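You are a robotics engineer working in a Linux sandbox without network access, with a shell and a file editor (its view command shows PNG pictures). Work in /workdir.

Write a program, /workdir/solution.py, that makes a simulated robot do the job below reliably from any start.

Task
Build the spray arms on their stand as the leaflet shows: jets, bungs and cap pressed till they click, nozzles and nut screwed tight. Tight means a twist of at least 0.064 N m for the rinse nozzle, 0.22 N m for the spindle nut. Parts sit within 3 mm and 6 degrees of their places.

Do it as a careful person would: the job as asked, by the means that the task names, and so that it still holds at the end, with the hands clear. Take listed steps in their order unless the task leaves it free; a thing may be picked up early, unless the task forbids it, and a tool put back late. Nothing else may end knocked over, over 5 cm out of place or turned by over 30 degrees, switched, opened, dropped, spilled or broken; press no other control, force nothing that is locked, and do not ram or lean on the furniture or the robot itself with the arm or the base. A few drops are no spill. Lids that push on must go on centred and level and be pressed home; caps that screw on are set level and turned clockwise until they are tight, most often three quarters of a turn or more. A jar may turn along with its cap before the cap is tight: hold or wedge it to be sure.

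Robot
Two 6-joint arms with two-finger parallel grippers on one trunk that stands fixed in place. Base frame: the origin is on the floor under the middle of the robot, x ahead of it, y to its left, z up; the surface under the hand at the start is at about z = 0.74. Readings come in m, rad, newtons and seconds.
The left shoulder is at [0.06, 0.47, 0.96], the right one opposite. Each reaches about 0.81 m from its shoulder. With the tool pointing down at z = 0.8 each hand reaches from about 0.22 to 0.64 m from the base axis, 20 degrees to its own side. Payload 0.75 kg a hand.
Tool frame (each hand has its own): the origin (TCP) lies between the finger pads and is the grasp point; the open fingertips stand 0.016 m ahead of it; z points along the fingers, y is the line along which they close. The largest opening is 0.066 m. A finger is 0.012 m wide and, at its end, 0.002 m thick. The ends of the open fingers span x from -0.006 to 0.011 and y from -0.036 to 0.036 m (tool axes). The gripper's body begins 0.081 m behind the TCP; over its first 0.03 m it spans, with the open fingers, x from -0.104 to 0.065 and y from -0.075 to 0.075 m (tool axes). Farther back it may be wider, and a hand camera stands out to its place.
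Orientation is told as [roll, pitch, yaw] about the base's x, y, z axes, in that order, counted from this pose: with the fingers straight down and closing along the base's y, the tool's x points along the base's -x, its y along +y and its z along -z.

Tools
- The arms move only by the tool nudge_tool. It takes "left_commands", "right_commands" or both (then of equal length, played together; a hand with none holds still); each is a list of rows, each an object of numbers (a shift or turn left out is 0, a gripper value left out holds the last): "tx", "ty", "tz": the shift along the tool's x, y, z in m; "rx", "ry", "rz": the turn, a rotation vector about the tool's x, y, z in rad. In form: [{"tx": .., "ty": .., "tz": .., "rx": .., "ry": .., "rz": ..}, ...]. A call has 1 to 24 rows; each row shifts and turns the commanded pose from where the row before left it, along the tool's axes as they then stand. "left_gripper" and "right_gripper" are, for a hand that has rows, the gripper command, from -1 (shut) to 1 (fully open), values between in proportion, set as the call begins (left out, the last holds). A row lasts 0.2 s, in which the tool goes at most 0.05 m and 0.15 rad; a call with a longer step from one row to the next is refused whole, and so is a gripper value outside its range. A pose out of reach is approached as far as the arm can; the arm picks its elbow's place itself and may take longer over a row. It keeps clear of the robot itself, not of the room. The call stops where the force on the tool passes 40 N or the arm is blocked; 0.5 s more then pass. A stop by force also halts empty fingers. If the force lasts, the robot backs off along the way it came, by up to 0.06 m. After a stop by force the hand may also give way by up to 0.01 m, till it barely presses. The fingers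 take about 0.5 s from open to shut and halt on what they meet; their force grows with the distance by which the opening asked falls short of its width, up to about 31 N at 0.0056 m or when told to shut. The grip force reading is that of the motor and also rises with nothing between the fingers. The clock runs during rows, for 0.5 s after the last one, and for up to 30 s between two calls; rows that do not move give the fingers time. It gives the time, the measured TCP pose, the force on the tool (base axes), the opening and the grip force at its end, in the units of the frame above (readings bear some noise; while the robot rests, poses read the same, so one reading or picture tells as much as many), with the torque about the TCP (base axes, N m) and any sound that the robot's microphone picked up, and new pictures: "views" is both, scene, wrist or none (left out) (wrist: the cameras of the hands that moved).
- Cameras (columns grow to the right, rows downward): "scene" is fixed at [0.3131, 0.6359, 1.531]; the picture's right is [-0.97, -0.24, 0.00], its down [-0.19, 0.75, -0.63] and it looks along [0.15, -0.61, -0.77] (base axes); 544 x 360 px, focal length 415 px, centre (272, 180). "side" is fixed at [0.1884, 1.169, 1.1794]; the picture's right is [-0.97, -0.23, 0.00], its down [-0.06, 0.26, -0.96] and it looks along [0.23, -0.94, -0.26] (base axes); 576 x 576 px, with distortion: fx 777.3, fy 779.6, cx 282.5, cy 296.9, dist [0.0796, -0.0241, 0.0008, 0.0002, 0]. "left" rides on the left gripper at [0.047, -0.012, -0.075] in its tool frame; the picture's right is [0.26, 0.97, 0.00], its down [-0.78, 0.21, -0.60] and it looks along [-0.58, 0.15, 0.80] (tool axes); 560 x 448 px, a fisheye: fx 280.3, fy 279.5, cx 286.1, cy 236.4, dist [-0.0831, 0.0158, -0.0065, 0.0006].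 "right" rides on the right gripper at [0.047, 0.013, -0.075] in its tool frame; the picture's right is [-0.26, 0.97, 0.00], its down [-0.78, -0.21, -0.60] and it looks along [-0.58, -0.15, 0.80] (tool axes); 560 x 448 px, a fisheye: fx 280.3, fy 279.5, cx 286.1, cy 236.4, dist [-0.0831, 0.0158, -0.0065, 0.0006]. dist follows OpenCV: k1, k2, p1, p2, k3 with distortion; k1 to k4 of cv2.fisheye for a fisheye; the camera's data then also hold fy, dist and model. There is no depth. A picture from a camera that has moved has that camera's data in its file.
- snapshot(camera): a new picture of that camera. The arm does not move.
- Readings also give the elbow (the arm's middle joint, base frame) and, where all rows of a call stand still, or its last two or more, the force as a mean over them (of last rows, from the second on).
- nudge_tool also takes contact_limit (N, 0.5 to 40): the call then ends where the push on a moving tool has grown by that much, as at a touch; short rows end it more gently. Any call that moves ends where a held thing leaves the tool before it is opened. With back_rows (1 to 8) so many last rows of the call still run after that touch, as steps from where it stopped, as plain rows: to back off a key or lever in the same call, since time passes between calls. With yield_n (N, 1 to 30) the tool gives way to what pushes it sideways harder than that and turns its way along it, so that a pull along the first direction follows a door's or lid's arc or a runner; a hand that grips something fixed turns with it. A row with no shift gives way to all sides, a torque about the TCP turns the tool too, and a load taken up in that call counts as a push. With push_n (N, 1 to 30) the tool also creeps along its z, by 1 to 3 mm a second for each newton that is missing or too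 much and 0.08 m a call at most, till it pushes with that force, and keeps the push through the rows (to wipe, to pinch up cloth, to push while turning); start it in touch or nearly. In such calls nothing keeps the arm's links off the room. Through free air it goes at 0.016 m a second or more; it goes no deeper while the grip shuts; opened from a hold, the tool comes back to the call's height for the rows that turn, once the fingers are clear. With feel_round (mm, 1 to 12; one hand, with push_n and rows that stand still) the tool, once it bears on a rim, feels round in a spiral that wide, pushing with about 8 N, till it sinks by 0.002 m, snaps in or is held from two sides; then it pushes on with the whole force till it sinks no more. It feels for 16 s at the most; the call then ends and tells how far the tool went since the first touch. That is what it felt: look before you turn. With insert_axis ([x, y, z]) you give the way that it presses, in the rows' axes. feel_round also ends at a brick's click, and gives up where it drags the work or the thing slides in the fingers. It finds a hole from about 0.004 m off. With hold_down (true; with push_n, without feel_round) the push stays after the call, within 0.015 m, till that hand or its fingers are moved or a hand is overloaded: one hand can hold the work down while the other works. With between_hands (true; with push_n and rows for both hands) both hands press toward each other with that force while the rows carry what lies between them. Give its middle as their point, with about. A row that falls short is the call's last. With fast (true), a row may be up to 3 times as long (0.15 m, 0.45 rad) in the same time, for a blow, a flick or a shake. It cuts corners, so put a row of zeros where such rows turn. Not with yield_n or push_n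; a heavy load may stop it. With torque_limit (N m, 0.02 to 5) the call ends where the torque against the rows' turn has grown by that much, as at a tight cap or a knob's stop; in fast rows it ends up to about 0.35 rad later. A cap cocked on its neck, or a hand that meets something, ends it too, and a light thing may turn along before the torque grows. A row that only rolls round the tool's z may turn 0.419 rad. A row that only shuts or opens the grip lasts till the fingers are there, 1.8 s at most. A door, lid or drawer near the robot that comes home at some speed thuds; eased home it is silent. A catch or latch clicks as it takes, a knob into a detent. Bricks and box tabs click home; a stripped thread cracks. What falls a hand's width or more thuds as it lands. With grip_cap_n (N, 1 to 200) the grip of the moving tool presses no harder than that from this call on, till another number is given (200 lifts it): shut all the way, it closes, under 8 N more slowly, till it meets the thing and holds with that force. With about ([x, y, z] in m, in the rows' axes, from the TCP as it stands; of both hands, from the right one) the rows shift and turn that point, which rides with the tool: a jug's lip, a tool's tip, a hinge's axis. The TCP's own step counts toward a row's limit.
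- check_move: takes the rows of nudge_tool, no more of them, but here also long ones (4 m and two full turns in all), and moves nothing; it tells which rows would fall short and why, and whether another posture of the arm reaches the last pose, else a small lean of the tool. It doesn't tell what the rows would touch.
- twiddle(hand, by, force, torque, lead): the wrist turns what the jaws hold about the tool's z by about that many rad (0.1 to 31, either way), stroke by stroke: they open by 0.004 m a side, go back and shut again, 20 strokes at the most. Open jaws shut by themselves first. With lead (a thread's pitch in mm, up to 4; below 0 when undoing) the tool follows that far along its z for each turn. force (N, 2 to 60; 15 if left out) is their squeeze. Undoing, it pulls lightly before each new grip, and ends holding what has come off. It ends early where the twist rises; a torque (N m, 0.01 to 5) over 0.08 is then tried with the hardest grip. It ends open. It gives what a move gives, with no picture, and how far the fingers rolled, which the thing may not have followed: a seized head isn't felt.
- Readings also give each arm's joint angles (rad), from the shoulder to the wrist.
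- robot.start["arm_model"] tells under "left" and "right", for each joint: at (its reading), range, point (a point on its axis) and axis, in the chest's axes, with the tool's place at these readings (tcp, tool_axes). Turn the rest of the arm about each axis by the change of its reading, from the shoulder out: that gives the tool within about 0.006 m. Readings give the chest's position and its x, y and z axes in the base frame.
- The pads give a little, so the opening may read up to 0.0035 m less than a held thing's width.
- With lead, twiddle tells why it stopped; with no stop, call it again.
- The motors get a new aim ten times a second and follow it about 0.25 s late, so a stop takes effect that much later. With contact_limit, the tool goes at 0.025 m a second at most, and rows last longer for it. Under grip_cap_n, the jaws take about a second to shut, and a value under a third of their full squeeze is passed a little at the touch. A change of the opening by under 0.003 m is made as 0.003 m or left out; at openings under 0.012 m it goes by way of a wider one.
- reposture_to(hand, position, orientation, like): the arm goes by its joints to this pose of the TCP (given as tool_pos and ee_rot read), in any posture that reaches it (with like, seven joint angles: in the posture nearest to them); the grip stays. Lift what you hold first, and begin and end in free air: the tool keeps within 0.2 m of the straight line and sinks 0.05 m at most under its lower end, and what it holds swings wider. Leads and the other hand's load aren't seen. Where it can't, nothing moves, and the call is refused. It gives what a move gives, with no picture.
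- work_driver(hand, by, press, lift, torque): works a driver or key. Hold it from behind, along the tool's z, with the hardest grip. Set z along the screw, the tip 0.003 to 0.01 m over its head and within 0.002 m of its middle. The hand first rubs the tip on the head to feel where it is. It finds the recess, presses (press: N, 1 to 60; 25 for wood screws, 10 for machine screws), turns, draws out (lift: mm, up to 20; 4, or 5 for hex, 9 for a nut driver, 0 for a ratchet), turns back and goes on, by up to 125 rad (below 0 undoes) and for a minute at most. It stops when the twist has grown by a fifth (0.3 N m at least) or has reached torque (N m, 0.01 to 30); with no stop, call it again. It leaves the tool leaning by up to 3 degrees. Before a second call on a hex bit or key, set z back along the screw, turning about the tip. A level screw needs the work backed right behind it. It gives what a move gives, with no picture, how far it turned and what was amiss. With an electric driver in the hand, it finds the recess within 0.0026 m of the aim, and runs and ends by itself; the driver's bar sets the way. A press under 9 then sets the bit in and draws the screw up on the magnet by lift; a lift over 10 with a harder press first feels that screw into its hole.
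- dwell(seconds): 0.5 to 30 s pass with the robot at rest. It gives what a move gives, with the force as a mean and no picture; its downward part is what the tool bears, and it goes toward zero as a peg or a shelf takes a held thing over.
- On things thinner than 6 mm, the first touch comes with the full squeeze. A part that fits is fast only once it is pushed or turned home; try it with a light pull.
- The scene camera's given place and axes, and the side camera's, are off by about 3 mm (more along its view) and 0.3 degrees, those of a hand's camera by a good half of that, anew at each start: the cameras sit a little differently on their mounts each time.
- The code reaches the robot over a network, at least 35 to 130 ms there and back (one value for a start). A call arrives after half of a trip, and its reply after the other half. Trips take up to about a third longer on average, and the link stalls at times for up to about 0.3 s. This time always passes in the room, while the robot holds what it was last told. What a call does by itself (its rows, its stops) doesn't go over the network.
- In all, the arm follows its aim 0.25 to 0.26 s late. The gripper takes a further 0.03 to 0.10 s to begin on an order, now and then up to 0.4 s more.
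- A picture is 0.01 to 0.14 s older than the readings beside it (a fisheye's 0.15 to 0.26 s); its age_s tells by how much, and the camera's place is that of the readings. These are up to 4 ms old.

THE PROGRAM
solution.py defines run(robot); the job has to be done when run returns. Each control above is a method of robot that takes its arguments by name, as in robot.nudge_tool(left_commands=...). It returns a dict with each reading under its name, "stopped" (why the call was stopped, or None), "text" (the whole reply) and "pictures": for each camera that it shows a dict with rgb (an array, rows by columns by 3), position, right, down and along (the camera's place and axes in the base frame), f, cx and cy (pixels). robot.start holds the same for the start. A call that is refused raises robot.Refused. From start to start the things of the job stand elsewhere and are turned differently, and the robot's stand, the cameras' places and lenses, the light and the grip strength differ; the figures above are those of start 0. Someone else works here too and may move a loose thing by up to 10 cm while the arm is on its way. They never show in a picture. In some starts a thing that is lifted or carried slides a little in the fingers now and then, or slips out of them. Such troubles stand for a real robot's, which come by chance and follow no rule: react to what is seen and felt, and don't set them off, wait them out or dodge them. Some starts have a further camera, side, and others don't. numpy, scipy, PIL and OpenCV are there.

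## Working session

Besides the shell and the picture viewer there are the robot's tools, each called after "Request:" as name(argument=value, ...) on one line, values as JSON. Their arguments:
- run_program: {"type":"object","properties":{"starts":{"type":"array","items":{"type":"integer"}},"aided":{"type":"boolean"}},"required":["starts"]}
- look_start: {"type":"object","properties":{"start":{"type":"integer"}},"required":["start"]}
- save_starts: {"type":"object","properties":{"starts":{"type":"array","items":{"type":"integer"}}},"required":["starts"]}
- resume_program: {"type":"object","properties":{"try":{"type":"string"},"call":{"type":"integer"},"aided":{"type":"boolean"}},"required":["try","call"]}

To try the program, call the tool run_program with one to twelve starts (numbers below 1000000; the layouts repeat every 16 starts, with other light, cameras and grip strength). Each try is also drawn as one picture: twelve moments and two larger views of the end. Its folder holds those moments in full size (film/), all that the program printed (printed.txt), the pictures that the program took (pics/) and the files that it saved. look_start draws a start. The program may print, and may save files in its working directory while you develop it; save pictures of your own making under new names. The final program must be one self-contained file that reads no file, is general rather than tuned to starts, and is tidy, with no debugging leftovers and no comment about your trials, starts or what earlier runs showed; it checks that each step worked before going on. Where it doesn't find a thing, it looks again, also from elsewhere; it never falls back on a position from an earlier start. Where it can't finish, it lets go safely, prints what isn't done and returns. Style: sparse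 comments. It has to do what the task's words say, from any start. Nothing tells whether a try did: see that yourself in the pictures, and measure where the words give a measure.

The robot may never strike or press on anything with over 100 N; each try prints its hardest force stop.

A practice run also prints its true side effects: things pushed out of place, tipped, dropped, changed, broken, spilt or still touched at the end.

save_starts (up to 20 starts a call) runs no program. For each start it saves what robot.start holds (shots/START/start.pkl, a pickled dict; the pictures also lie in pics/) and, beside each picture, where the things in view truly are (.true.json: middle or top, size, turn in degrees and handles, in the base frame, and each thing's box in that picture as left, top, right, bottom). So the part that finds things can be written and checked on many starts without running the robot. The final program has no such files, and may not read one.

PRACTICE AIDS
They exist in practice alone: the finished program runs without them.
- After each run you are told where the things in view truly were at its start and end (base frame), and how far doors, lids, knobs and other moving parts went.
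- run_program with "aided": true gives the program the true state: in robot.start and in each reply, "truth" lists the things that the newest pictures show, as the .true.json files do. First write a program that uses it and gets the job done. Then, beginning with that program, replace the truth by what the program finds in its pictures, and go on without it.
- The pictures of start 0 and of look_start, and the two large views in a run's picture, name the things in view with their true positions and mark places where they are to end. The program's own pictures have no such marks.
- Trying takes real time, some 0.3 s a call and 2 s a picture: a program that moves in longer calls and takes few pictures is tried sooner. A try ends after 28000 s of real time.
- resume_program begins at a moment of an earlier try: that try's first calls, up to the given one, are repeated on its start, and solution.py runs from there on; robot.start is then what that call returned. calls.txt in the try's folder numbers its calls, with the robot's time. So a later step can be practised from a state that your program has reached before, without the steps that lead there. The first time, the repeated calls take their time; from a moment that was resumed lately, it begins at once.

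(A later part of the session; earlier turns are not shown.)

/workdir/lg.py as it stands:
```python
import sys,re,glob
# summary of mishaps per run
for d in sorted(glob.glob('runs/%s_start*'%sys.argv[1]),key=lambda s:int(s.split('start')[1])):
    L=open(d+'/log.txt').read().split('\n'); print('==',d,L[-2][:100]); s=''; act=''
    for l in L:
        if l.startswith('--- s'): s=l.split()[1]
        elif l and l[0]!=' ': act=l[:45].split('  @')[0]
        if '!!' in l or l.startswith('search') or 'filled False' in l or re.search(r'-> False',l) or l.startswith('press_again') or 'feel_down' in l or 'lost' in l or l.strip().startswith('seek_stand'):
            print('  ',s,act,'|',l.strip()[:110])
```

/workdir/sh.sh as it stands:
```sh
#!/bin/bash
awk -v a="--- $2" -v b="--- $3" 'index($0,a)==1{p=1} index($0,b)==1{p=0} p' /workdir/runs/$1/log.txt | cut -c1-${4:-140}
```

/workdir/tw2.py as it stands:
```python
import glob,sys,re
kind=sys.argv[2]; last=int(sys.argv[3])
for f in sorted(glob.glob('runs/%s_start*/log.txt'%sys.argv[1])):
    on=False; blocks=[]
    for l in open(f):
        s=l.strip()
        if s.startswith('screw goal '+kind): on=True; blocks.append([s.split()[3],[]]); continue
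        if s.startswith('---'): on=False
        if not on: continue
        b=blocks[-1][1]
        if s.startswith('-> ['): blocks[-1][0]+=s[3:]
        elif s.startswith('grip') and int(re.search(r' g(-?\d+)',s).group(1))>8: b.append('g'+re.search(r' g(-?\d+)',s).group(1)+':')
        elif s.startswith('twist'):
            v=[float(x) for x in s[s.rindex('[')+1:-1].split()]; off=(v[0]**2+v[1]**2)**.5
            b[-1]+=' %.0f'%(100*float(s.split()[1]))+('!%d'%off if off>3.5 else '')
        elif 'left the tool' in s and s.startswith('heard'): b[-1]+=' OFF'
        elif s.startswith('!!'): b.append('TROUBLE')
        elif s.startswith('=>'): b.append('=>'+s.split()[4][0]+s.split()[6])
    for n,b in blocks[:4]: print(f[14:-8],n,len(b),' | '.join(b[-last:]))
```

Request:
run_program(starts=[41,43,44,47,61,49,58,54,52,50,56,51], aided=true)

```text
start 41: the program ran to its end; ended at 1780 s after 743 calls; force stops 0; side effects: none; picture: runs/035_start41/film.png
truly, at the start (base frame, m): spindle stand middle [0.493, -0.007, 0.801], turned 9.0 degrees; wide wash arm middle [0.44, 0.332, 0.753], turned 0.0 degrees; narrow rinse arm middle [0.434, -0.34, 0.751], turned -1.0 degrees; bearing ring middle [0.435, -0.221, 0.755], turned 89.0 degrees; bearing ring middle [0.435, -0.275, 0.755], turned 89.0 degrees; spacer sleeve middle [0.504, -0.165, 0.75], turned -171.0 degrees; wash jet middle [0.467, 0.394, 0.747], turned 14.0 degrees; wash jet middle [0.365, 0.22, 0.756], turned 90.0 degrees; wash jet middle [0.415, 0.265, 0.756], turned 90.0 degrees; wash jet middle [0.415, 0.22, 0.756], turned 90.0 degrees; wash jet middle [0.463, 0.292, 0.751], turned 8.0 degrees; wash jet middle [0.465, 0.22, 0.756], turned 90.0 degrees; end bung middle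 [0.52, 0.265, 0.756], turned 90.0 degrees; end bung middle [0.527, 0.193, 0.754], turned -164.0 degrees; rinse nozzle middle [0.401, -0.421, 0.75], turned 157.0 degrees; rinse nozzle middle [0.395, -0.161, 0.75], turned -148.0 degrees
truly, at the end (base frame, m): spindle stand middle [0.393, 0.014, 0.801], turned 9.0 degrees; wide wash arm middle [0.394, 0.015, 0.781], turned 9.0 degrees; narrow rinse arm middle [0.394, 0.015, 0.817], turned 99.0 degrees; bearing ring middle [0.394, 0.014, 0.768], turned 130.0 degrees; bearing ring middle [0.393, 0.015, 0.828], turned 165.0 degrees; spacer sleeve middle [0.394, 0.014, 0.8], turned -140.0 degrees; wash jet middle [0.496, 0.031, 0.793], turned 68.0 degrees; wash jet middle [0.323, 0.004, 0.793], turned 9.0 degrees; wash jet middle [0.354, 0.009, 0.793], turned -2.0 degrees; wash jet middle [0.291, -0.001, 0.793], turned -13.0 degrees; wash jet middle [0.464, 0.026, 0.792], turned 65.0 degrees; wash jet middle [0.433, 0.021, 0.793], turned 132.0 degrees; end bung middle [0.259, -0.006, 0.792], turned 138.0 degrees; end bung middle [0.528, 0.036, 0.792], turned -129.0 degrees; rinse nozzle middle [0.385, 0.072, 0.827], turned 21.0 degrees; rinse nozzle middle [0.403, -0.043, 0.827], turned -89.0 degrees
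undone [] t 1780

start 43: the program ran to its end; ended at 1629 s after 714 calls; force stops 0; side effects: none; picture: runs/035_start43/film.png
truly, at the start (base frame, m): spindle stand middle [0.502, -0.026, 0.801], turned -87.0 degrees; wide wash arm middle [0.447, 0.284, 0.753], turned 4.0 degrees; narrow rinse arm middle [0.44, -0.387, 0.751], turned 0.0 degrees; bearing ring middle [0.44, -0.268, 0.755], turned 90.0 degrees; bearing ring middle [0.44, -0.322, 0.755], turned 90.0 degrees; spacer sleeve middle [0.49, -0.274, 0.754], turned 140.0 degrees; wash jet middle [0.34, 0.218, 0.751], turned -70.0 degrees; wash jet middle [0.381, 0.167, 0.756], turned 94.0 degrees; wash jet middle [0.449, 0.21, 0.751], turned -28.0 degrees; wash jet middle [0.431, 0.171, 0.756], turned 94.0 degrees; wash jet middle [0.437, 0.366, 0.747], turned 15.0 degrees; wash jet middle [0.48, 0.174, 0.756], turned 94.0 degrees; end bung middle [0.509, 0.23, 0.754], turned 4.0 degrees; end bung middle [0.529, 0.108, 0.751], turned 172.0 degrees; rinse nozzle middle [0.5, -0.199, 0.75], turned -44.0 degrees; rinse nozzle middle [0.351, -0.25, 0.754], turned -87.0 degrees
truly, at the end (base frame, m): spindle stand middle [0.374, -0.02, 0.801], turned -100.0 degrees; wide wash arm middle [0.374, -0.019, 0.781], turned -100.0 degrees; narrow rinse arm middle [0.374, -0.02, 0.817], turned -10.0 degrees; bearing ring middle [0.374, -0.021, 0.768], turned 141.0 degrees; bearing ring middle [0.374, -0.021, 0.828], turned 169.0 degrees; spacer sleeve middle [0.374, -0.02, 0.8], turned 86.0 degrees; wash jet middle [0.367, -0.059, 0.793], turned 107.0 degrees; wash jet middle [0.392, 0.083, 0.793], turned 34.0 degrees; wash jet middle [0.356, -0.122, 0.793], turned 143.0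 degrees; wash jet middle [0.387, 0.051, 0.793], turned 21.0 degrees; wash jet middle [0.381, 0.02, 0.793], turned -103.0 degrees; wash jet middle [0.361, -0.09, 0.793], turned 103.0 degrees; end bung middle [0.398, 0.114, 0.792], turned 145.0 degrees; end bung middle [0.35, -0.153, 0.792], turned -135.0 degrees; rinse nozzle middle [0.49, -0.041, 0.827], turned -74.0 degrees; rinse nozzle middle [0.317, -0.01, 0.827], turned -7.0 degrees
undone [] t 1628

start 44: the program ran to its end; ended at 1730 s after 794 calls; force stops 0; side effects: none; picture: runs/035_start44/film.png
truly, at the start (base frame, m): spindle stand middle [0.543, -0.031, 0.801], turned -90.0 degrees; wide wash arm middle [0.49, 0.282, 0.753], turned 0.0 degrees; narrow rinse arm middle [0.485, -0.395, 0.751], turned 2.0 degrees; bearing ring middle [0.481, -0.276, 0.755], turned 92.0 degrees; bearing ring middle [0.483, -0.33, 0.755], turned 92.0 degrees; spacer sleeve middle [0.545, -0.185, 0.75], turned -85.0 degrees; wash jet middle [0.441, 0.342, 0.747], turned 41.0 degrees; wash jet middle [0.415, 0.17, 0.756], turned 90.0 degrees; wash jet middle [0.445, 0.206, 0.751], turned -97.0 degrees; wash jet middle [0.465, 0.17, 0.756], turned 90.0 degrees; wash jet middle [0.528, 0.244, 0.751], turned -5.0 degrees; wash jet middle [0.515, 0.17, 0.756], turned 90.0 degrees; end bung middle [0.581, 0.246, 0.755], turned 159.0 degrees; end bung middle [0.572, 0.116, 0.75], turned -18.0 degrees; rinse nozzle middle [0.475, -0.196, 0.75], turned -157.0 degrees; rinse nozzle middle [0.532, -0.245, 0.754], turned -121.0 degrees
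truly, at the end (base frame, m): spindle stand middle [0.398, -0.008, 0.801], turned -99.0 degrees; wide wash arm middle [0.398, -0.007, 0.781], turned -99.0 degrees; narrow rinse arm middle [0.399, -0.007, 0.817], turned -9.0 degrees; bearing ring middle [0.398, -0.008, 0.768], turned 132.0 degrees; bearing ring middle [0.398, -0.008, 0.828], turned 143.0 degrees; spacer sleeve middle [0.398, -0.007, 0.8], turned 18.0 degrees; wash jet middle [0.382, -0.11, 0.793], turned 153.0 degrees; wash jet middle [0.414, 0.096, 0.793], turned 41.0 degrees; wash jet middle [0.387, -0.078, 0.793], turned -177.0 degrees; wash jet middle [0.409, 0.064, 0.793], turned 151.0 degrees; wash jet middle [0.404, 0.032, 0.793], turned 69.0 degrees; wash jet middle [0.391, -0.047, 0.793], turned 22.0 degrees; end bung middle [0.377, -0.141, 0.792], turned 85.0 degrees; end bung middle [0.419, 0.127, 0.792], turned 177.0 degrees; rinse nozzle middle [0.456, -0.017, 0.827], turned -175.0 degrees; rinse nozzle middle [0.515, -0.026, 0.827], turned -149.0 degrees
undone [] t 1730

start 47: the program ran to its end; ended at 1884 s after 817 calls; force stops 0; side effects: none; picture: runs/035_start47/film.png
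truly, at the start (base frame, m): spindle stand middle [0.611, -0.086, 0.801], turned -93.0 degrees; wide wash arm middle [0.541, 0.223, 0.753], turned 4.0 degrees; narrow rinse arm middle [0.54, -0.437, 0.751], turned 0.0 degrees; bearing ring middle [0.54, -0.318, 0.755], turned 90.0 degrees; bearing ring middle [0.54, -0.372, 0.755], turned 90.0 degrees; spacer sleeve middle [0.6, -0.318, 0.754], turned 90.0 degrees; wash jet middle [0.557, 0.187, 0.751], turned 14.0 degrees; wash jet middle [0.473, 0.107, 0.756], turned 94.0 degrees; wash jet middle [0.617, 0.179, 0.751], turned 115.0 degrees; wash jet middle [0.523, 0.11, 0.756], turned 94.0 degrees; wash jet middle [0.519, 0.304, 0.747], turned 167.0 degrees; wash jet middle [0.573, 0.113, 0.756], turned 94.0 degrees; end bung middle [0.612, 0.303, 0.751], turned -175.0 degrees; end bung middle [0.628, 0.098, 0.755], turned 59.0 degrees; rinse nozzle middle [0.422, -0.336, 0.754], turned -124.0 degrees; rinse nozzle middle [0.538, -0.251, 0.75], turned 33.0 degrees
truly, at the end (base frame, m): spindle stand middle [0.431, -0.062, 0.801], turned -94.0 degrees; wide wash arm middle [0.431, -0.062, 0.781], turned -94.0 degrees; narrow rinse arm middle [0.431, -0.062, 0.817], turned -4.0 degrees; bearing ring middle [0.43, -0.062, 0.768], turned 85.0 degrees; bearing ring middle [0.43, -0.062, 0.828], turned 25.0 degrees; spacer sleeve middle [0.43, -0.062, 0.8], turned 46.0 degrees; wash jet middle [0.424, -0.165, 0.793], turned -19.0 degrees; wash jet middle [0.437, 0.042, 0.793], turned 119.0 degrees; wash jet middle [0.426, -0.133, 0.793], turned 166.0 degrees; wash jet middle [0.435, 0.01, 0.793], turned 29.0 degrees; wash jet middle [0.428, -0.101, 0.793], turned -24.0 degrees; wash jet middle [0.433, -0.022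, 0.793], turned 30.0 degrees; end bung middle [0.422, -0.197, 0.792], turned -124.0 degrees; end bung middle [0.439, 0.074, 0.792], turned -18.0 degrees; rinse nozzle middle [0.373, -0.057, 0.827], turned -168.0 degrees; rinse nozzle middle [0.488, -0.066, 0.827], turned -12.0 degrees
undone [] t 1884

start 61: the program ran to its end; ended at 1433 s after 656 calls; force stops 0; side effects: none; picture: runs/035_start61/film.png
truly, at the start (base frame, m): spindle stand middle [0.514, -0.059, 0.801], turned -83.0 degrees; wide wash arm middle [0.44, 0.282, 0.753], turned 0.0 degrees; narrow rinse arm middle [0.44, -0.387, 0.751], turned 0.0 degrees; bearing ring middle [0.44, -0.268, 0.755], turned 90.0 degrees; bearing ring middle [0.44, -0.322, 0.755], turned 90.0 degrees; spacer sleeve middle [0.326, -0.332, 0.754], turned -11.0 degrees; wash jet middle [0.365, 0.215, 0.756], turned 90.0 degrees; wash jet middle [0.365, 0.17, 0.756], turned 90.0 degrees; wash jet middle [0.471, 0.356, 0.747], turned 100.0 degrees; wash jet middle [0.415, 0.17, 0.756], turned 90.0 degrees; wash jet middle [0.359, 0.349, 0.75], turned 83.0 degrees; wash jet middle [0.465, 0.17, 0.756], turned 90.0 degrees; end bung middle [0.52, 0.215, 0.756], turned 90.0 degrees; end bung middle [0.519, 0.097, 0.75], turned 56.0 degrees; rinse nozzle middle [0.359, -0.473, 0.75], turned 169.0 degrees; rinse nozzle middle [0.395, -0.21, 0.75], turned -14.0 degrees
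truly, at the end (base frame, m): spindle stand middle [0.367, -0.023, 0.801], turned -104.0 degrees; wide wash arm middle [0.367, -0.023, 0.781], turned -105.0 degrees; narrow rinse arm middle [0.366, -0.023, 0.817], turned -15.0 degrees; bearing ring middle [0.367, -0.024, 0.768], turned 147.0 degrees; bearing ring middle [0.367, -0.024, 0.828], turned 157.0 degrees; spacer sleeve middle [0.367, -0.023, 0.8], turned 93.0 degrees; wash jet middle [0.385, 0.047, 0.793], turned 6.0 degrees; wash jet middle [0.393, 0.078, 0.793], turned 15.0 degrees; wash jet middle [0.377, 0.016, 0.793], turned -38.0 degrees; wash jet middle [0.357, -0.062, 0.793], turned 36.0 degrees; wash jet middle [0.341, -0.124, 0.793], turned 147.0 degrees; wash jet middle [0.349, -0.093, 0.793], turned 26.0 degrees; end bung middle [0.401, 0.109, 0.792], turned -4.0 degrees; end bung middle [0.333, -0.155, 0.792], turned 32.0 degrees; rinse nozzle middle [0.48, -0.053, 0.827], turned 31.0 degrees; rinse nozzle middle [0.31, -0.008, 0.827], turned 42.0 degrees
undone [] t 1433

start 49: the program ran to its end; ended at 1621 s after 774 calls; force stops 0; side effects: none; picture: runs/035_start49/film.png
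truly, at the start (base frame, m): spindle stand middle [0.57, 0.019, 0.801], turned -111.0 degrees; wide wash arm middle [0.54, 0.332, 0.753], turned 0.0 degrees; narrow rinse arm middle [0.54, -0.337, 0.751], turned 0.0 degrees; bearing ring middle [0.54, -0.218, 0.755], turned 90.0 degrees; bearing ring middle [0.54, -0.272, 0.755], turned 90.0 degrees; spacer sleeve middle [0.422, -0.248, 0.754], turned -5.0 degrees; wash jet middle [0.465, 0.265, 0.756], turned 90.0 degrees; wash jet middle [0.465, 0.22, 0.756], turned 90.0 degrees; wash jet middle [0.504, 0.432, 0.747], turned -124.0 degrees; wash jet middle [0.515, 0.22, 0.756], turned 90.0 degrees; wash jet middle [0.565, 0.293, 0.751], turned -54.0 degrees; wash jet middle [0.565, 0.22, 0.756], turned 90.0 degrees; end bung middle [0.62, 0.265, 0.756], turned 90.0 degrees; end bung middle [0.62, 0.22, 0.756], turned 90.0 degrees; rinse nozzle middle [0.442, -0.193, 0.754], turned -158.0 degrees; rinse nozzle middle [0.507, -0.391, 0.75], turned 79.0 degrees
truly, at the end (base frame, m): spindle stand middle [0.424, 0.027, 0.801], turned -91.0 degrees; wide wash arm middle [0.425, 0.026, 0.781], turned -91.0 degrees; narrow rinse arm middle [0.424, 0.027, 0.817], turned 178.0 degrees; bearing ring middle [0.424, 0.027, 0.768], turned 129.0 degrees; bearing ring middle [0.424, 0.026, 0.828], turned 9.0 degrees; spacer sleeve middle [0.425, 0.026, 0.8], turned 42.0 degrees; wash jet middle [0.426, 0.066, 0.793], turned 19.0 degrees; wash jet middle [0.426, 0.098, 0.793], turned 7.0 degrees; wash jet middle [0.423, -0.046, 0.793], turned 177.0 degrees; wash jet middle [0.427, 0.13, 0.793], turned 148.0 degrees; wash jet middle [0.422, -0.078, 0.793], turned 115.0 degrees; wash jet middle [0.423, -0.014, 0.793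], turned -1.0 degrees; end bung middle [0.428, 0.162, 0.792], turned 130.0 degrees; end bung middle [0.421, -0.11, 0.792], turned 28.0 degrees; rinse nozzle middle [0.306, 0.03, 0.827], turned -97.0 degrees; rinse nozzle middle [0.542, 0.023, 0.827], turned 38.0 degrees
undone [] t 1620

start 58: the program ran to its end; ended at 1792 s after 884 calls; force stops 0; side effects: none; picture: runs/035_start58/film.png
truly, at the start (base frame, m): spindle stand middle [0.582, -0.014, 0.801], turned -89.0 degrees; wide wash arm middle [0.54, 0.332, 0.753], turned 0.0 degrees; narrow rinse arm middle [0.532, -0.342, 0.751], turned 0.0 degrees; bearing ring middle [0.533, -0.223, 0.755], turned 90.0 degrees; bearing ring middle [0.533, -0.277, 0.755], turned 90.0 degrees; spacer sleeve middle [0.567, -0.156, 0.75], turned 136.0 degrees; wash jet middle [0.448, 0.293, 0.751], turned -49.0 degrees; wash jet middle [0.465, 0.22, 0.756], turned 90.0 degrees; wash jet middle [0.515, 0.265, 0.756], turned 90.0 degrees; wash jet middle [0.515, 0.22, 0.756], turned 90.0 degrees; wash jet middle [0.596, 0.263, 0.751], turned -57.0 degrees; wash jet middle [0.565, 0.22, 0.756], turned 90.0 degrees; end bung middle [0.514, 0.392, 0.75], turned -110.0 degrees; end bung middle [0.653, 0.135, 0.75], turned -57.0 degrees; rinse nozzle middle [0.485, -0.247, 0.754], turned -32.0 degrees; rinse nozzle middle [0.475, -0.408, 0.749], turned 9.0 degrees
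truly, at the end (base frame, m): spindle stand middle [0.427, 0.017, 0.801], turned -90.0 degrees; wide wash arm middle [0.427, 0.016, 0.781], turned -90.0 degrees; narrow rinse arm middle [0.427, 0.017, 0.817], turned 180.0 degrees; bearing ring middle [0.427, 0.017, 0.768], turned 139.0 degrees; bearing ring middle [0.427, 0.017, 0.828], turned 19.0 degrees; spacer sleeve middle [0.428, 0.017, 0.8], turned 141.0 degrees; wash jet middle [0.426, -0.088, 0.793], turned 114.0 degrees; wash jet middle [0.427, 0.12, 0.793], turned 129.0 degrees; wash jet middle [0.427, 0.088, 0.793], turned 98.0 degrees; wash jet middle [0.427, 0.056, 0.793], turned 149.0 degrees; wash jet middle [0.427, -0.024, 0.793], turned 175.0 degrees; wash jet middle [0.426, -0.056, 0.793], turned 68.0 degrees; end bung middle [0.427, 0.152, 0.792], turned -150.0 degrees; end bung middle [0.426, -0.12, 0.792], turned -98.0 degrees; rinse nozzle middle [0.309, 0.018, 0.827], turned 37.0 degrees; rinse nozzle middle [0.485, 0.017, 0.827], turned 15.0 degrees
undone [] t 1792

start 54: the program ran to its end; ended at 2033 s after 908 calls; force stops 0; side effects: none; picture: runs/035_start54/film.png
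truly, at the start (base frame, m): spindle stand middle [0.503, -0.014, 0.801], turned -62.0 degrees; wide wash arm middle [0.49, 0.332, 0.753], turned 0.0 degrees; narrow rinse arm middle [0.49, -0.337, 0.751], turned 0.0 degrees; bearing ring middle [0.49, -0.218, 0.755], turned 90.0 degrees; bearing ring middle [0.49, -0.272, 0.755], turned 90.0 degrees; spacer sleeve middle [0.55, -0.218, 0.754], turned 90.0 degrees; wash jet middle [0.483, 0.4, 0.747], turned 83.0 degrees; wash jet middle [0.415, 0.22, 0.756], turned 90.0 degrees; wash jet middle [0.377, 0.246, 0.751], turned -37.0 degrees; wash jet middle [0.465, 0.22, 0.756], turned 90.0 degrees; wash jet middle [0.461, 0.405, 0.747], turned -148.0 degrees; wash jet middle [0.515, 0.22, 0.756], turned 90.0 degrees; end bung middle [0.511, 0.413, 0.751], turned -6.0 degrees; end bung middle [0.582, 0.163, 0.75], turned 172.0 degrees; rinse nozzle middle [0.39, -0.22, 0.756], turned 90.0 degrees; rinse nozzle middle [0.561, -0.395, 0.75], turned 130.0 degrees
truly, at the end (base frame, m): spindle stand middle [0.393, -0.004, 0.801], turned -79.0 degrees; wide wash arm middle [0.393, -0.004, 0.781], turned -79.0 degrees; narrow rinse arm middle [0.394, -0.004, 0.817], turned 11.0 degrees; bearing ring middle [0.393, -0.004, 0.828], turned 62.0 degrees; bearing ring middle [0.394, -0.004, 0.768], turned 132.0 degrees; spacer sleeve middle [0.394, -0.004, 0.8], turned -165.0 degrees; wash jet middle [0.413, -0.106, 0.793], turned -119.0 degrees; wash jet middle [0.386, 0.036, 0.793], turned 40.0 degrees; wash jet middle [0.401, -0.043, 0.793], turned 126.0 degrees; wash jet middle [0.38, 0.067, 0.793], turned 152.0 degrees; wash jet middle [0.407, -0.074, 0.793], turned 171.0 degrees; wash jet middle [0.373, 0.098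, 0.793], turned -9.0 degrees; end bung middle [0.367, 0.13, 0.792], turned 38.0 degrees; end bung middle [0.42, -0.137, 0.792], turned -168.0 degrees; rinse nozzle middle [0.278, -0.026, 0.827], turned 65.0 degrees; rinse nozzle middle [0.451, 0.007, 0.827], turned 112.0 degrees
undone [] t 2032

start 52: the program ran to its end; ended at 1521 s after 645 calls; force stops 0; side effects: none; picture: runs/035_start52/film.png
truly, at the start (base frame, m): spindle stand middle [0.48, -0.089, 0.801], turned 34.0 degrees; wide wash arm middle [0.442, 0.245, 0.753], turned 0.0 degrees; narrow rinse arm middle [0.44, -0.437, 0.751], turned 0.0 degrees; bearing ring middle [0.44, -0.318, 0.755], turned 90.0 degrees; bearing ring middle [0.44, -0.372, 0.755], turned 90.0 degrees; spacer sleeve middle [0.5, -0.318, 0.754], turned 90.0 degrees; wash jet middle [0.44, 0.194, 0.751], turned 95.0 degrees; wash jet middle [0.367, 0.133, 0.756], turned 90.0 degrees; wash jet middle [0.336, 0.201, 0.751], turned 53.0 degrees; wash jet middle [0.417, 0.133, 0.756], turned 90.0 degrees; wash jet middle [0.491, 0.191, 0.751], turned 137.0 degrees; wash jet middle [0.467, 0.133, 0.756], turned 90.0 degrees; end bung middle [0.416, 0.282, 0.754], turned -81.0 degrees; end bung middle [0.522, 0.133, 0.756], turned 90.0 degrees; rinse nozzle middle [0.395, -0.336, 0.754], turned 169.0 degrees; rinse nozzle middle [0.368, -0.264, 0.75], turned 175.0 degrees
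truly, at the end (base frame, m): spindle stand middle [0.394, -0.052, 0.801], turned 6.0 degrees; wide wash arm middle [0.395, -0.052, 0.781], turned -173.0 degrees; narrow rinse arm middle [0.394, -0.052, 0.817], turned 96.0 degrees; bearing ring middle [0.394, -0.053, 0.768], turned 140.0 degrees; bearing ring middle [0.394, -0.052, 0.828], turned 128.0 degrees; spacer sleeve middle [0.395, -0.052, 0.8], turned -156.0 degrees; wash jet middle [0.466, -0.044, 0.793], turned 97.0 degrees; wash jet middle [0.323, -0.061, 0.793], turned 136.0 degrees; wash jet middle [0.498, -0.041, 0.793], turned 108.0 degrees; wash jet middle [0.292, -0.064, 0.793], turned -1.0 degrees; wash jet middle [0.435, -0.048, 0.793], turned -24.0 degrees; wash jet middle [0.355, -0.057, 0.793], turned 138.0 degrees; end bung middle [0.26, -0.068, 0.792], turned -64.0 degrees; end bung middle [0.53, -0.037, 0.792], turned 119.0 degrees; rinse nozzle middle [0.4, -0.11, 0.827], turned 175.0 degrees; rinse nozzle middle [0.388, 0.006, 0.827], turned -169.0 degrees
undone [] t 1521

start 50: the program ran to its end; ended at 1680 s after 747 calls; force stops 0; side effects: none; picture: runs/035_start50/film.png
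truly, at the start (base frame, m): spindle stand middle [0.465, 0.032, 0.801], turned -95.0 degrees; wide wash arm middle [0.44, 0.332, 0.753], turned 0.0 degrees; narrow rinse arm middle [0.44, -0.337, 0.751], turned 0.0 degrees; bearing ring middle [0.44, -0.218, 0.755], turned 90.0 degrees; bearing ring middle [0.44, -0.272, 0.755], turned 90.0 degrees; spacer sleeve middle [0.5, -0.218, 0.754], turned 90.0 degrees; wash jet middle [0.365, 0.265, 0.756], turned 90.0 degrees; wash jet middle [0.365, 0.22, 0.756], turned 90.0 degrees; wash jet middle [0.415, 0.393, 0.747], turned -167.0 degrees; wash jet middle [0.415, 0.22, 0.756], turned 90.0 degrees; wash jet middle [0.437, 0.264, 0.751], turned -62.0 degrees; wash jet middle [0.465, 0.22, 0.756], turned 90.0 degrees; end bung middle [0.52, 0.265, 0.756], turned 90.0 degrees; end bung middle [0.625, 0.13, 0.75], turned -89.0 degrees; rinse nozzle middle [0.334, -0.14, 0.75], turned 38.0 degrees; rinse nozzle middle [0.413, -0.16, 0.749], turned 2.0 degrees
truly, at the end (base frame, m): spindle stand middle [0.387, 0.035, 0.801], turned -92.0 degrees; wide wash arm middle [0.386, 0.035, 0.781], turned -92.0 degrees; narrow rinse arm middle [0.388, 0.035, 0.817], turned 178.0 degrees; bearing ring middle [0.387, 0.034, 0.768], turned 119.0 degrees; bearing ring middle [0.387, 0.035, 0.828], turned 40.0 degrees; spacer sleeve middle [0.388, 0.035, 0.8], turned 94.0 degrees; wash jet middle [0.389, 0.107, 0.793], turned 8.0 degrees; wash jet middle [0.388, 0.075, 0.793], turned 85.0 degrees; wash jet middle [0.383, -0.069, 0.793], turned 115.0 degrees; wash jet middle [0.39, 0.139, 0.793], turned 19.0 degrees; wash jet middle [0.384, -0.037, 0.793], turned -147.0 degrees; wash jet middle [0.385, -0.005, 0.793], turned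 26.0 degrees; end bung middle [0.391, 0.171, 0.792], turned 148.0 degrees; end bung middle [0.381, -0.101, 0.792], turned -130.0 degrees; rinse nozzle middle [0.505, 0.03, 0.827], turned 169.0 degrees; rinse nozzle middle [0.445, 0.033, 0.827], turned -13.0 degrees
undone [] t 1680

start 56: the program ran to its end; ended at 1569 s after 656 calls; force stops 0; side effects: none; picture: runs/035_start56/film.png
truly, at the start (base frame, m): spindle stand middle [0.504, 0.077, 0.801], turned 6.0 degrees; wide wash arm middle [0.49, 0.382, 0.753], turned 0.0 degrees; narrow rinse arm middle [0.49, -0.287, 0.751], turned 0.0 degrees; bearing ring middle [0.491, -0.168, 0.755], turned 91.0 degrees; bearing ring middle [0.49, -0.222, 0.755], turned 90.0 degrees; spacer sleeve middle [0.492, -0.098, 0.75], turned 133.0 degrees; wash jet middle [0.434, 0.324, 0.751], turned 3.0 degrees; wash jet middle [0.415, 0.27, 0.756], turned 90.0 degrees; wash jet middle [0.534, 0.326, 0.751], turned 114.0 degrees; wash jet middle [0.465, 0.27, 0.756], turned 90.0 degrees; wash jet middle [0.532, 0.45, 0.75], turned 87.0 degrees; wash jet middle [0.515, 0.27, 0.756], turned 90.0 degrees; end bung middle [0.57, 0.315, 0.756], turned 90.0 degrees; end bung middle [0.57, 0.27, 0.756], turned 90.0 degrees; rinse nozzle middle [0.39, -0.247, 0.754], turned 106.0 degrees; rinse nozzle middle [0.38, -0.191, 0.753], turned 21.0 degrees
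truly, at the end (base frame, m): spindle stand middle [0.4, 0.038, 0.801], turned 13.0 degrees; wide wash arm middle [0.4, 0.038, 0.781], turned 12.0 degrees; narrow rinse arm middle [0.4, 0.038, 0.817], turned -78.0 degrees; bearing ring middle [0.4, 0.037, 0.828], turned 103.0 degrees; bearing ring middle [0.4, 0.037, 0.768], turned 122.0 degrees; spacer sleeve middle [0.401, 0.038, 0.8], turned 143.0 degrees; wash jet middle [0.471, 0.053, 0.793], turned 62.0 degrees; wash jet middle [0.33, 0.023, 0.793], turned 2.0 degrees; wash jet middle [0.439, 0.047, 0.793], turned 91.0 degrees; wash jet middle [0.299, 0.016, 0.793], turned 3.0 degrees; wash jet middle [0.502, 0.06, 0.793], turned 83.0 degrees; wash jet middle [0.361, 0.03, 0.793], turned -19.0 degrees; end bung middle [0.267, 0.009, 0.792], turned 101.0 degrees; end bung middle [0.533, 0.067, 0.792], turned 50.0 degrees; rinse nozzle middle [0.412, -0.018, 0.827], turned -172.0 degrees; rinse nozzle middle [0.375, 0.154, 0.827], turned -60.0 degrees
undone [] t 1569

start 51: the program ran to its end; ended at 1502 s after 657 calls; force stops 0; side effects: none; picture: runs/035_start51/film.png
truly, at the start (base frame, m): spindle stand middle [0.492, -0.065, 0.801], turned 6.0 degrees; wide wash arm middle [0.435, 0.283, 0.753], turned -3.0 degrees; narrow rinse arm middle [0.44, -0.387, 0.751], turned 0.0 degrees; bearing ring middle [0.44, -0.268, 0.755], turned 90.0 degrees; bearing ring middle [0.44, -0.322, 0.755], turned 90.0 degrees; spacer sleeve middle [0.5, -0.268, 0.754], turned 90.0 degrees; wash jet middle [0.374, 0.326, 0.753], turned -70.0 degrees; wash jet middle [0.354, 0.175, 0.756], turned 87.0 degrees; wash jet middle [0.474, 0.362, 0.747], turned 8.0 degrees; wash jet middle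 [0.403, 0.172, 0.756], turned 87.0 degrees; wash jet middle [0.456, 0.214, 0.756], turned 87.0 degrees; wash jet middle [0.453, 0.169, 0.756], turned 87.0 degrees; end bung middle [0.511, 0.211, 0.756], turned 87.0 degrees; end bung middle [0.588, 0.091, 0.75], turned 110.0 degrees; rinse nozzle middle [0.38, -0.214, 0.75], turned -160.0 degrees; rinse nozzle middle [0.417, -0.423, 0.754], turned 136.0 degrees
truly, at the end (base frame, m): spindle stand middle [0.449, -0.003, 0.801], turned -7.0 degrees; wide wash arm middle [0.449, -0.003, 0.781], turned 173.0 degrees; narrow rinse arm middle [0.449, -0.003, 0.817], turned -97.0 degrees; bearing ring middle [0.448, -0.004, 0.828], turned 37.0 degrees; bearing ring middle [0.449, -0.003, 0.768], turned 115.0 degrees; spacer sleeve middle [0.448, -0.004, 0.8], turned 130.0 degrees; wash jet middle [0.489, -0.008, 0.793], turned 62.0 degrees; wash jet middle [0.346, 0.009, 0.793], turned 141.0 degrees; wash jet middle [0.521, -0.012, 0.793], turned -88.0 degrees; wash jet middle [0.552, -0.016, 0.793], turned 121.0 degrees; wash jet middle [0.378, 0.005, 0.793], turned 142.0 degrees; wash jet middle [0.409, 0.002, 0.793], turned 122.0 degrees; end bung middle [0.314, 0.013, 0.792], turned 129.0 degrees; end bung middle [0.584, -0.019, 0.792], turned 104.0 degrees; rinse nozzle middle [0.434, -0.12, 0.827], turned -127.0 degrees; rinse nozzle middle [0.442, -0.061, 0.827], turned 100.0 degrees
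undone [] t 1502
```

```bash
cd /workdir; mkdir -p old/v7; cp src/*.py old/v7/; python3 lg.py 035 | grep -v 'press_again goal bung' | cut -c1-170; python3 tw2.py 035 nut 3; grep -c 'heard pop' runs/035_start*/log.txt | grep -v ':0'; grep -h 'crack' runs/035_start*/log.txt | head
```

```text
== runs/035_start41 END [] 1780.4
   s009 pick L jet(475,282,751 t90 h-136 tr1) 63 | !! Trouble something is in the left hand's way
   s011 pick L jet(475,283,751 t90 h-137 tr2) 12 | !! Trouble something is in the left hand's way
   s031 place R goal nozzle x58 z6 | !! Trouble the right arm fell short: stopped in row 4 (right hand): the held thing left the tool; the commande
   s032 inspect nozzle(423,-4,757 t16 h78 tr0) | -> [ring(438,-285,753 t0 h-0 tr1)] lost
   s033 search  | search   @506 1192s
   s038 place R goal ring x0 z84 | feel_down   @628 1518s
== runs/035_start43 END [] 1628.5
   s013 place L goal bung x136 z10 | !! Trouble something is in the left hand's way
== runs/035_start44 END [] 1730.4
   s012 pick L jet(434,343,747 t90 h156 tr1) 73 | !! Trouble the jet is not in the fingers as it should be
   s015 place L goal bung x136 z10 | !! Trouble something is in the left hand's way
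   s021 place R goal spacer x0 z50 | !! Trouble something is in the right hand's way
== runs/035_start47 END [] 1883.8
   s012 press_again goal jet x-104 z10 | press_again goal jet x-104 z10  @199 509s
   s016 press_again goal jet x-72 z10 | press_again goal jet x-72 z10  @239 606s
   s017 inspect bung(732,-319,751 t0 h-0 tr0) | -> [spacer(599,-324,751 t0 h0 tr1)] lost
   s020 search  | search   @283 705s
== runs/035_start49 END [] 1620.5
   s026 place R goal nut x0 z92 | -> False [-0.9  1.8 41.4] [424,17,889 y-252 t59] w32.3 g32 F[ 4.  3. -3.]
== runs/035_start50 END [] 1679.5
   s012 pick L jet(423,393,746 t90 h-47 tr1) 50 | -> False [424,398,791 y-267 t-20] cost 1.1
   s033 place R goal ring x0 z84 | feel_down   @637 1435s
== runs/035_start51 END [] 1502.3
   s003 place R goal ring x0 z24 | seek_stand []  @50 154s
   s003 place R goal ring x0 z24 | !! Trouble the stand is not where it was
   s017 place R goal spacer x0 z50 | feel_down   @253 603s
== runs/035_start52 END [] 1521.1
   s010 press_again goal jet x72 z10 | press_again goal jet x72 z10  @166 445s
== runs/035_start54 END [] 2032.5
   s009 pick L jet(461,406,747 t90 h-58 tr1) 72 | !! Trouble the fingers missed the jet
   s011 place L goal jet x72 z10 | -> False [-0.1 -0.1 20.7] [399,-75,819 y-179 t-44] w13.7 g25 F[ 0. -1. -3.]
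   s012 press_again goal jet x72 z10 | press_again goal jet x72 z10  @194 480s
   s013 pick L jet(482,401,746 t90 h173 tr1) 52 | -> False [484,402,792 y-7 t-10] cost 2.0
   s014 inspect jet(482,401,746 t90 h173 tr0) | -> [spacer(512,414,749 t90 h85 tr1)] lost
   s015 search  | search   @211 523s
   s015 examine R goal jet x104 z10 | => filled False done False proud 0.0 []
   s017 place L goal jet x104 z10 | !! Trouble the jet can't be brought to its place in this grip
   s019 place L goal jet x104 z10 | !! Trouble the jet can't be brought to its place in this grip
   s021 place L goal jet x104 z10 | !! Trouble the jet can't be brought to its place in this grip
   s028 place L goal bung x-136 z10 | !! Trouble the bung would not go on
== runs/035_start56 END [] 1569.0
   s009 pick L jet(536,322,750 t90 h-70 tr1) 72 | -> False [540,325,798 y20 t0] cost 0.2
   s017 pick L bung(572,310,755 t0 h0 tr1) 0 | -> False [576,310,808 y-30 t0] cost 0.1
   s021 pick L bung(572,265,754 t0 h0 tr1) 2 | -> False [573,265,805 y-30 t10] cost 0.2
== runs/035_start58 END [] 1792.0
   s030 place R goal nut x0 z92 | !! Trouble something is in the right hand's way
== runs/035_start61 END [] 1433.2
41 x0[L,0,8.2,2.62] 9 g32: 15 9 4 | g33: 31 98 | =>T0.0
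43 x0[R,0,3.84,-1.92] 11 g33: 38 | g33: 45 | =>T0.0
44 x0[R,0,3.84,-1.92] 11 g27: 11 22 41!8 | g32: 64 | =>T0.0
47 x0[R,0,3.67,-2.09] 9 g32: 5 4 7 | g32: 60 | =>T0.0
49 x0[L,0,8.2,2.62] 11 g32: 44 | g27: 42 | =>T0.0
50 x0[L,0,8.2,2.62] 11 g32: 33 | g33: 28 76!3 | =>T0.0
51 x0[R,0.262,1.92,0] 21 g30: -0 -0 | g30: 6 33 61 | =>T0.0
52 x0[R,0,3.67,-1.92] 10 g30: 34 | g30: 51 | =>T0.0
54 x0[R,0,3.84,-1.92] 10 g33: 14 7!9 | g32: 78 | =>T0.0
56 x0[L,0,8.2,2.44] 10 g28: 24 26!5 | g29: 77 | =>T0.0
58 x0[L,0.0873,0.524,-2.09] 16 g27: -5 -3 3 | g27: 1 77 | =>T0.0
61 x0[R,0,3.84,-1.75] 11 g33: 38 | g33: 40 | =>T0.0
runs/035_start41/log.txt:1
runs/035_start47/log.txt:1
runs/035_start52/log.txt:1
```

```bash
cd /workdir; for s in 41 47 52; do grep -B9 -A9 'heard pop' runs/035_start$s/log.txt | grep -v 'fit#' | cut -c1-170; echo; done
```

```text
  insert L goal jet x72 z10 [473,16,781 y9 t0] False  @176 461s
    settle [ 0.3 -1.1  5.4] [-0.5 -0.7  3.4] [ 1.6 -0.5  1.3]
    lead [ 1.4 -0.7 -5.5] w13.5 g26 F[-3.  3.  1.]
    sunk [-0.3 -0.2  5.1]
    worked [ 0.  -0.7  0.7]
    -> True [ 0.  -0.7  0.7] [476,29,801 y78 t-55] w13.5 g26 F[-2.  1.  6.]
  heard snap stopped None @182
  lead [-0.3  0.6 -0.4] w13.5 g26 F[-0.  0. 19.]
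  heard pop stopped None @183
  lead [ 0.1 -0.5 -0.5] w13.5 g26 F[-0.  1.  7.]
  heard snap stopped None @184
  grip 23.0 w23.8 g0 F[0. 0. 4.]
  examine L goal jet x72 z10  @185 475s
    => filled True done True proud 0.0 [([465.0, 25.0, 792.0], 0, 65.0)]
--- s014 call 186 t 479 cpu 73
pick L jet(480,384,747 t90 h-77 tr1) 53  @186 479s

  insert R goal jet x-104 z10 [423,-170,781 y86 t0] False  @188 489s
    settle [-0.6  0.5 -0.7] [-1.3  0.3 -1.1] [-0.2  0.   0.5]
    lead [ 0.8  0.5 -5.4] w13.7 g26 F[-3. -1.  1.]
    sunk [ 0.5 -0.9  6.1]
    worked [-0.2  1.4  1.1]
    -> True [-0.2  1.4  1.1] [429,-179,801 y-54 t-49] w13.7 g26 F[-3. -1.  4.]
  lead [ 0.5  0.1 -0.7] w13.7 g26 F[-4. -3. 20.]
  heard snap stopped None @195
  lead [ 0.1  0.1 -0.3] w13.7 g26 F[ 1.  0. 25.]
  heard pop stopped None @196
  lead [-0.1  0.1  0.7] w13.7 g26 F[ 1. -1.  7.]
  grip 23.2 w23.8 g0 F[1. 0. 4.]
  examine R goal jet x-104 z10  @198 504s
    => filled True done False proud 1.3 [([424.0, -165.0, 794.0], 0, -19.0)]
--- s012 call 199 t 509 cpu 70
press_again goal jet x-104 z10  @199 509s

  insert L goal jet x72 z10 [464,-41,781 y7 t0] False  @153 414s
    settle [-1.4 -1.3 -0.4] [-0.2  0.4  0.1]
    lead [ 0.4  0.2 -7. ] w13.6 g24 F[-4.  3.  0.]
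    sunk [ 0.4 -0.2  4.9]
    worked [-0.  -0.1  0.3]
    -> True [-0.  -0.1  0.3] [465,-28,800 y87 t-55] w13.6 g25 F[-1.  1.  4.]
  lead [ 0.2 -0.3 -0.6] w13.6 g25 F[ 1. -3. 18.]
  heard snap stopped None @159
  lead [ 0.2 -0.  -0.2] w13.6 g25 F[ 3. -4. 25.]
  heard pop stopped None @160
  lead [-0.2 -0.   0.5] w13.6 g25 F[-3.  2.  5.]
  grip 23.1 w23.6 g0 F[-0.  0.  0.]
  examine L goal jet x72 z10  @162 428s
    => filled True done False proud 1.4 [([466.0, -44.0, 794.0], 0, 97.0)]
```

```bash
cd /workdir; ./sh.sh 035_start54 s013 s024 170 | head -100
```

```text
--- s013 call 207 t 507 cpu 74
pick L jet(482,401,746 t90 h173 tr1) 52  @207 507s
  fit#51 pick 0.04 5 [ 1.8  0.9  0.2 -0.3 -2.6 10.2] 
  -> False [484,402,792 y-7 t-10] cost 2.0
--- s014 call 209 t 515 cpu 76
inspect jet(482,401,746 t90 h173 tr0)  @209 515s
  -> [spacer(512,414,749 t90 h85 tr1)] lost
--- s015 call 211 t 523 cpu 79
search   @211 523s
  stand stand(395,-4,743 t0 h-80 tr1) trays [tray(491,-280,742 t0 h-0 tr1),tray(490,281,742 t0 h-0 tr1)]
  narrow arm(489,-337,749 t0 h-0 tr1) jet(582,584,747 t90 h148 tr0) nozzle(389,-219,755 t0 h0 tr1) nozzle(559,-395,750 t0 h-0 tr1) nozzle(390,-390,749 t0 h-0 tr1) nozzle(
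examine R goal jet x104 z10  @232 605s
  fit#52 fit_stand 0.82 620 [ 0.3 -0.1  1.3 -5.9 -2.5  0.  -0.1 -0.3 -2.5] [ 0.7 -0.4 -0.3  0.7]
  fit#53 behold 0.10 7 [-0.   0.1  1.4 -2.  -1.7  0. ] 
  fit#54 behold 0.43 36 [  -2.4   -1.6   14.6   17.9 -417.9    0. ] 
  fit#55 fit_stand 0.90 606 [ 0.7 -0.1  0.3 -4.1 -0.8 -2.1 -0.2 -0.7  1.4] [ 0.3  0.3 -1.  -0.7]
  fit#56 behold 0.12 6 [  0.    0.2  -7.3 -12.5   1.6   0. ] 
  fit#57 behold 0.00 0 [  1.8   0.2 -16.4 106.8 -52.6  -5.1] 
  fit#58 fit_stand 0.90 453 [-0.2  0.5 -1.2 -0.5 -2.8  0.1  0.5  0.1  2.3] [-0.5  0.1 -1.2 -9.4]
  fit#59 behold 0.19 13 [-0.   0.1  1.8 -1.3 -1.2 -0. ] 
  fit#60 behold 0.55 44 [  -0.     0.1    8.9 -511.6  -24.5   -0. ] 
  => filled False done False proud 0.0 []
--- s016 call 236 t 637 cpu 99
inspect jet(582,584,747 t90 h148 tr0)  @236 637s
  -> [jet(582,584,746 t90 h149 tr2)] 
--- s017 call 239 t 649 cpu 100
pick L jet(582,584,746 t90 h149 tr2) 10  @239 649s
  fit#61 pick 0.89 74 [-0.  -0.4 -0.4 -4.8 -8.2  8.2] 
  settle [-1.7  0.1  0.2] [-2.   0.6  0.2] [ 0.2 -0.4 -0.5]
  grip 5.0 w13.7 g25 F[-2. -0.  2.]
  fit#62 check_held 0.81 45 [ 0.5  0.  -0.   0.8 16.5 -1. ] 
  -> True [566,592,782 y-210 t-40] cost 1.4
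place L goal jet x104 z10  @245 665s
  !! Trouble the jet can't be brought to its place in this grip
recover   @245 665s
  set_down L [78]  @247 668s
    fit#63 check_held 0.81 44 [ 0.   0.1 -0.1 -1.6  3.2  1.9] 
    settle [-1.4 -0.  -0.5]
    grip 22.8 w23.4 g0 F[-1.  1.  2.]
--- s018 call 253 t 685 cpu 105
inspect jet(376,332,752 t90 h-120 tr0)  @253 685s
  -> [jet(377,331,750 t90 h-120 tr2)] 
--- s019 call 255 t 694 cpu 105
pick L jet(377,331,750 t90 h-120 tr2) 10  @255 694s
  fit#64 pick 0.91 74 [ 0.2 -0.2 -0.  10.2 -5.9 -4.9] 
  settle [-0.5  0.5 -0.1]
  grip 5.0 w13.7 g27 F[-2.  1.  4.]
  fit#65 check_held 0.81 44 [ 0.4  0.1  0.   0.8 18.1 -1. ] 
  -> True [370,318,787 y-120 t-40] cost 1.5
place L goal jet x104 z10  @260 709s
  !! Trouble the jet can't be brought to its place in this grip
recover   @260 709s
  set_down L [78]  @262 711s
    fit#66 check_held 0.81 44 [-0.  -0.  -0.   1.5  1.6 -1.8] 
    settle [-0.8  0.1 -0.1]
    grip 23.2 w23.8 g0 F[-2.  2.  2.]
--- s020 call 266 t 723 cpu 111
inspect jet(368,236,752 t90 h-150 tr0)  @266 723s
  -> [jet(368,236,750 t90 h-149 tr2)] 
--- s021 call 268 t 733 cpu 112
pick L jet(368,236,750 t90 h-149 tr2) 10  @268 733s
  fit#67 pick 0.89 72 [ -0.   -0.7  -0.2   6.5 -10.9  -9.6] 
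  settle [-0.2 -1.1 -0.5] [-1.  -0.4  0.3] [1.1 0.  0.1] [ 0.   0.2 -0.5]
  grip 5.0 w13.7 g30 F[-2.  2.  2.]
  fit#68 check_held 0.80 43 [ 0.1  0.1  0.1  1.5 14.  -1.8] 
  -> True [354,229,788 y-149 t-40] cost 1.4
place L goal jet x104 z10  @276 754s
  !! Trouble the jet can't be brought to its place in this grip
recover   @276 754s
  set_down L [78]  @278 757s
    fit#69 check_held 0.82 44 [-0.4 -0.   0.7 -1.5 -5.8  1.9] 
    settle [-1.1 -1.6 -0. ]
    grip 23.2 w23.8 g0 F[-0. -0.  0.]
--- s022 call 283 t 773 cpu 117
inspect jet(376,332,752 t90 h60 tr0)  @283 773s
  -> [jet(379,334,750 t90 h60 tr2)] 
--- s023 call 285 t 782 cpu 118
pick L jet(379,334,750 t90 h60 tr2) 73  @285 782s
  fit#70 pick 0.91 69 [  0.1   0.2  -0.3  -6.    3.5 -10.3] 
  settle [ 0.3 -0.3 -1.1]
  grip 11.0 w19.9 g29 F[-2.  0.  2.]
  fit#71 check_held 0.81 38 [ 0.2  0.1  0.2 -1.3  0.3 -2.1] 
  -> True [382,334,793 y-31 t0] cost 0.6
set_down L [jet(432,332,752 t90 h90 tr0)]  @289 794s
  fit#72 check_held 0.81 39 [-0.1  0.   0.2 -0.  -0.1 -1.1] 
  settle [-1.3 -0.7 -0.5]
  grip 29.4 w30.0 g0 F[-3.  1.  0.]
```

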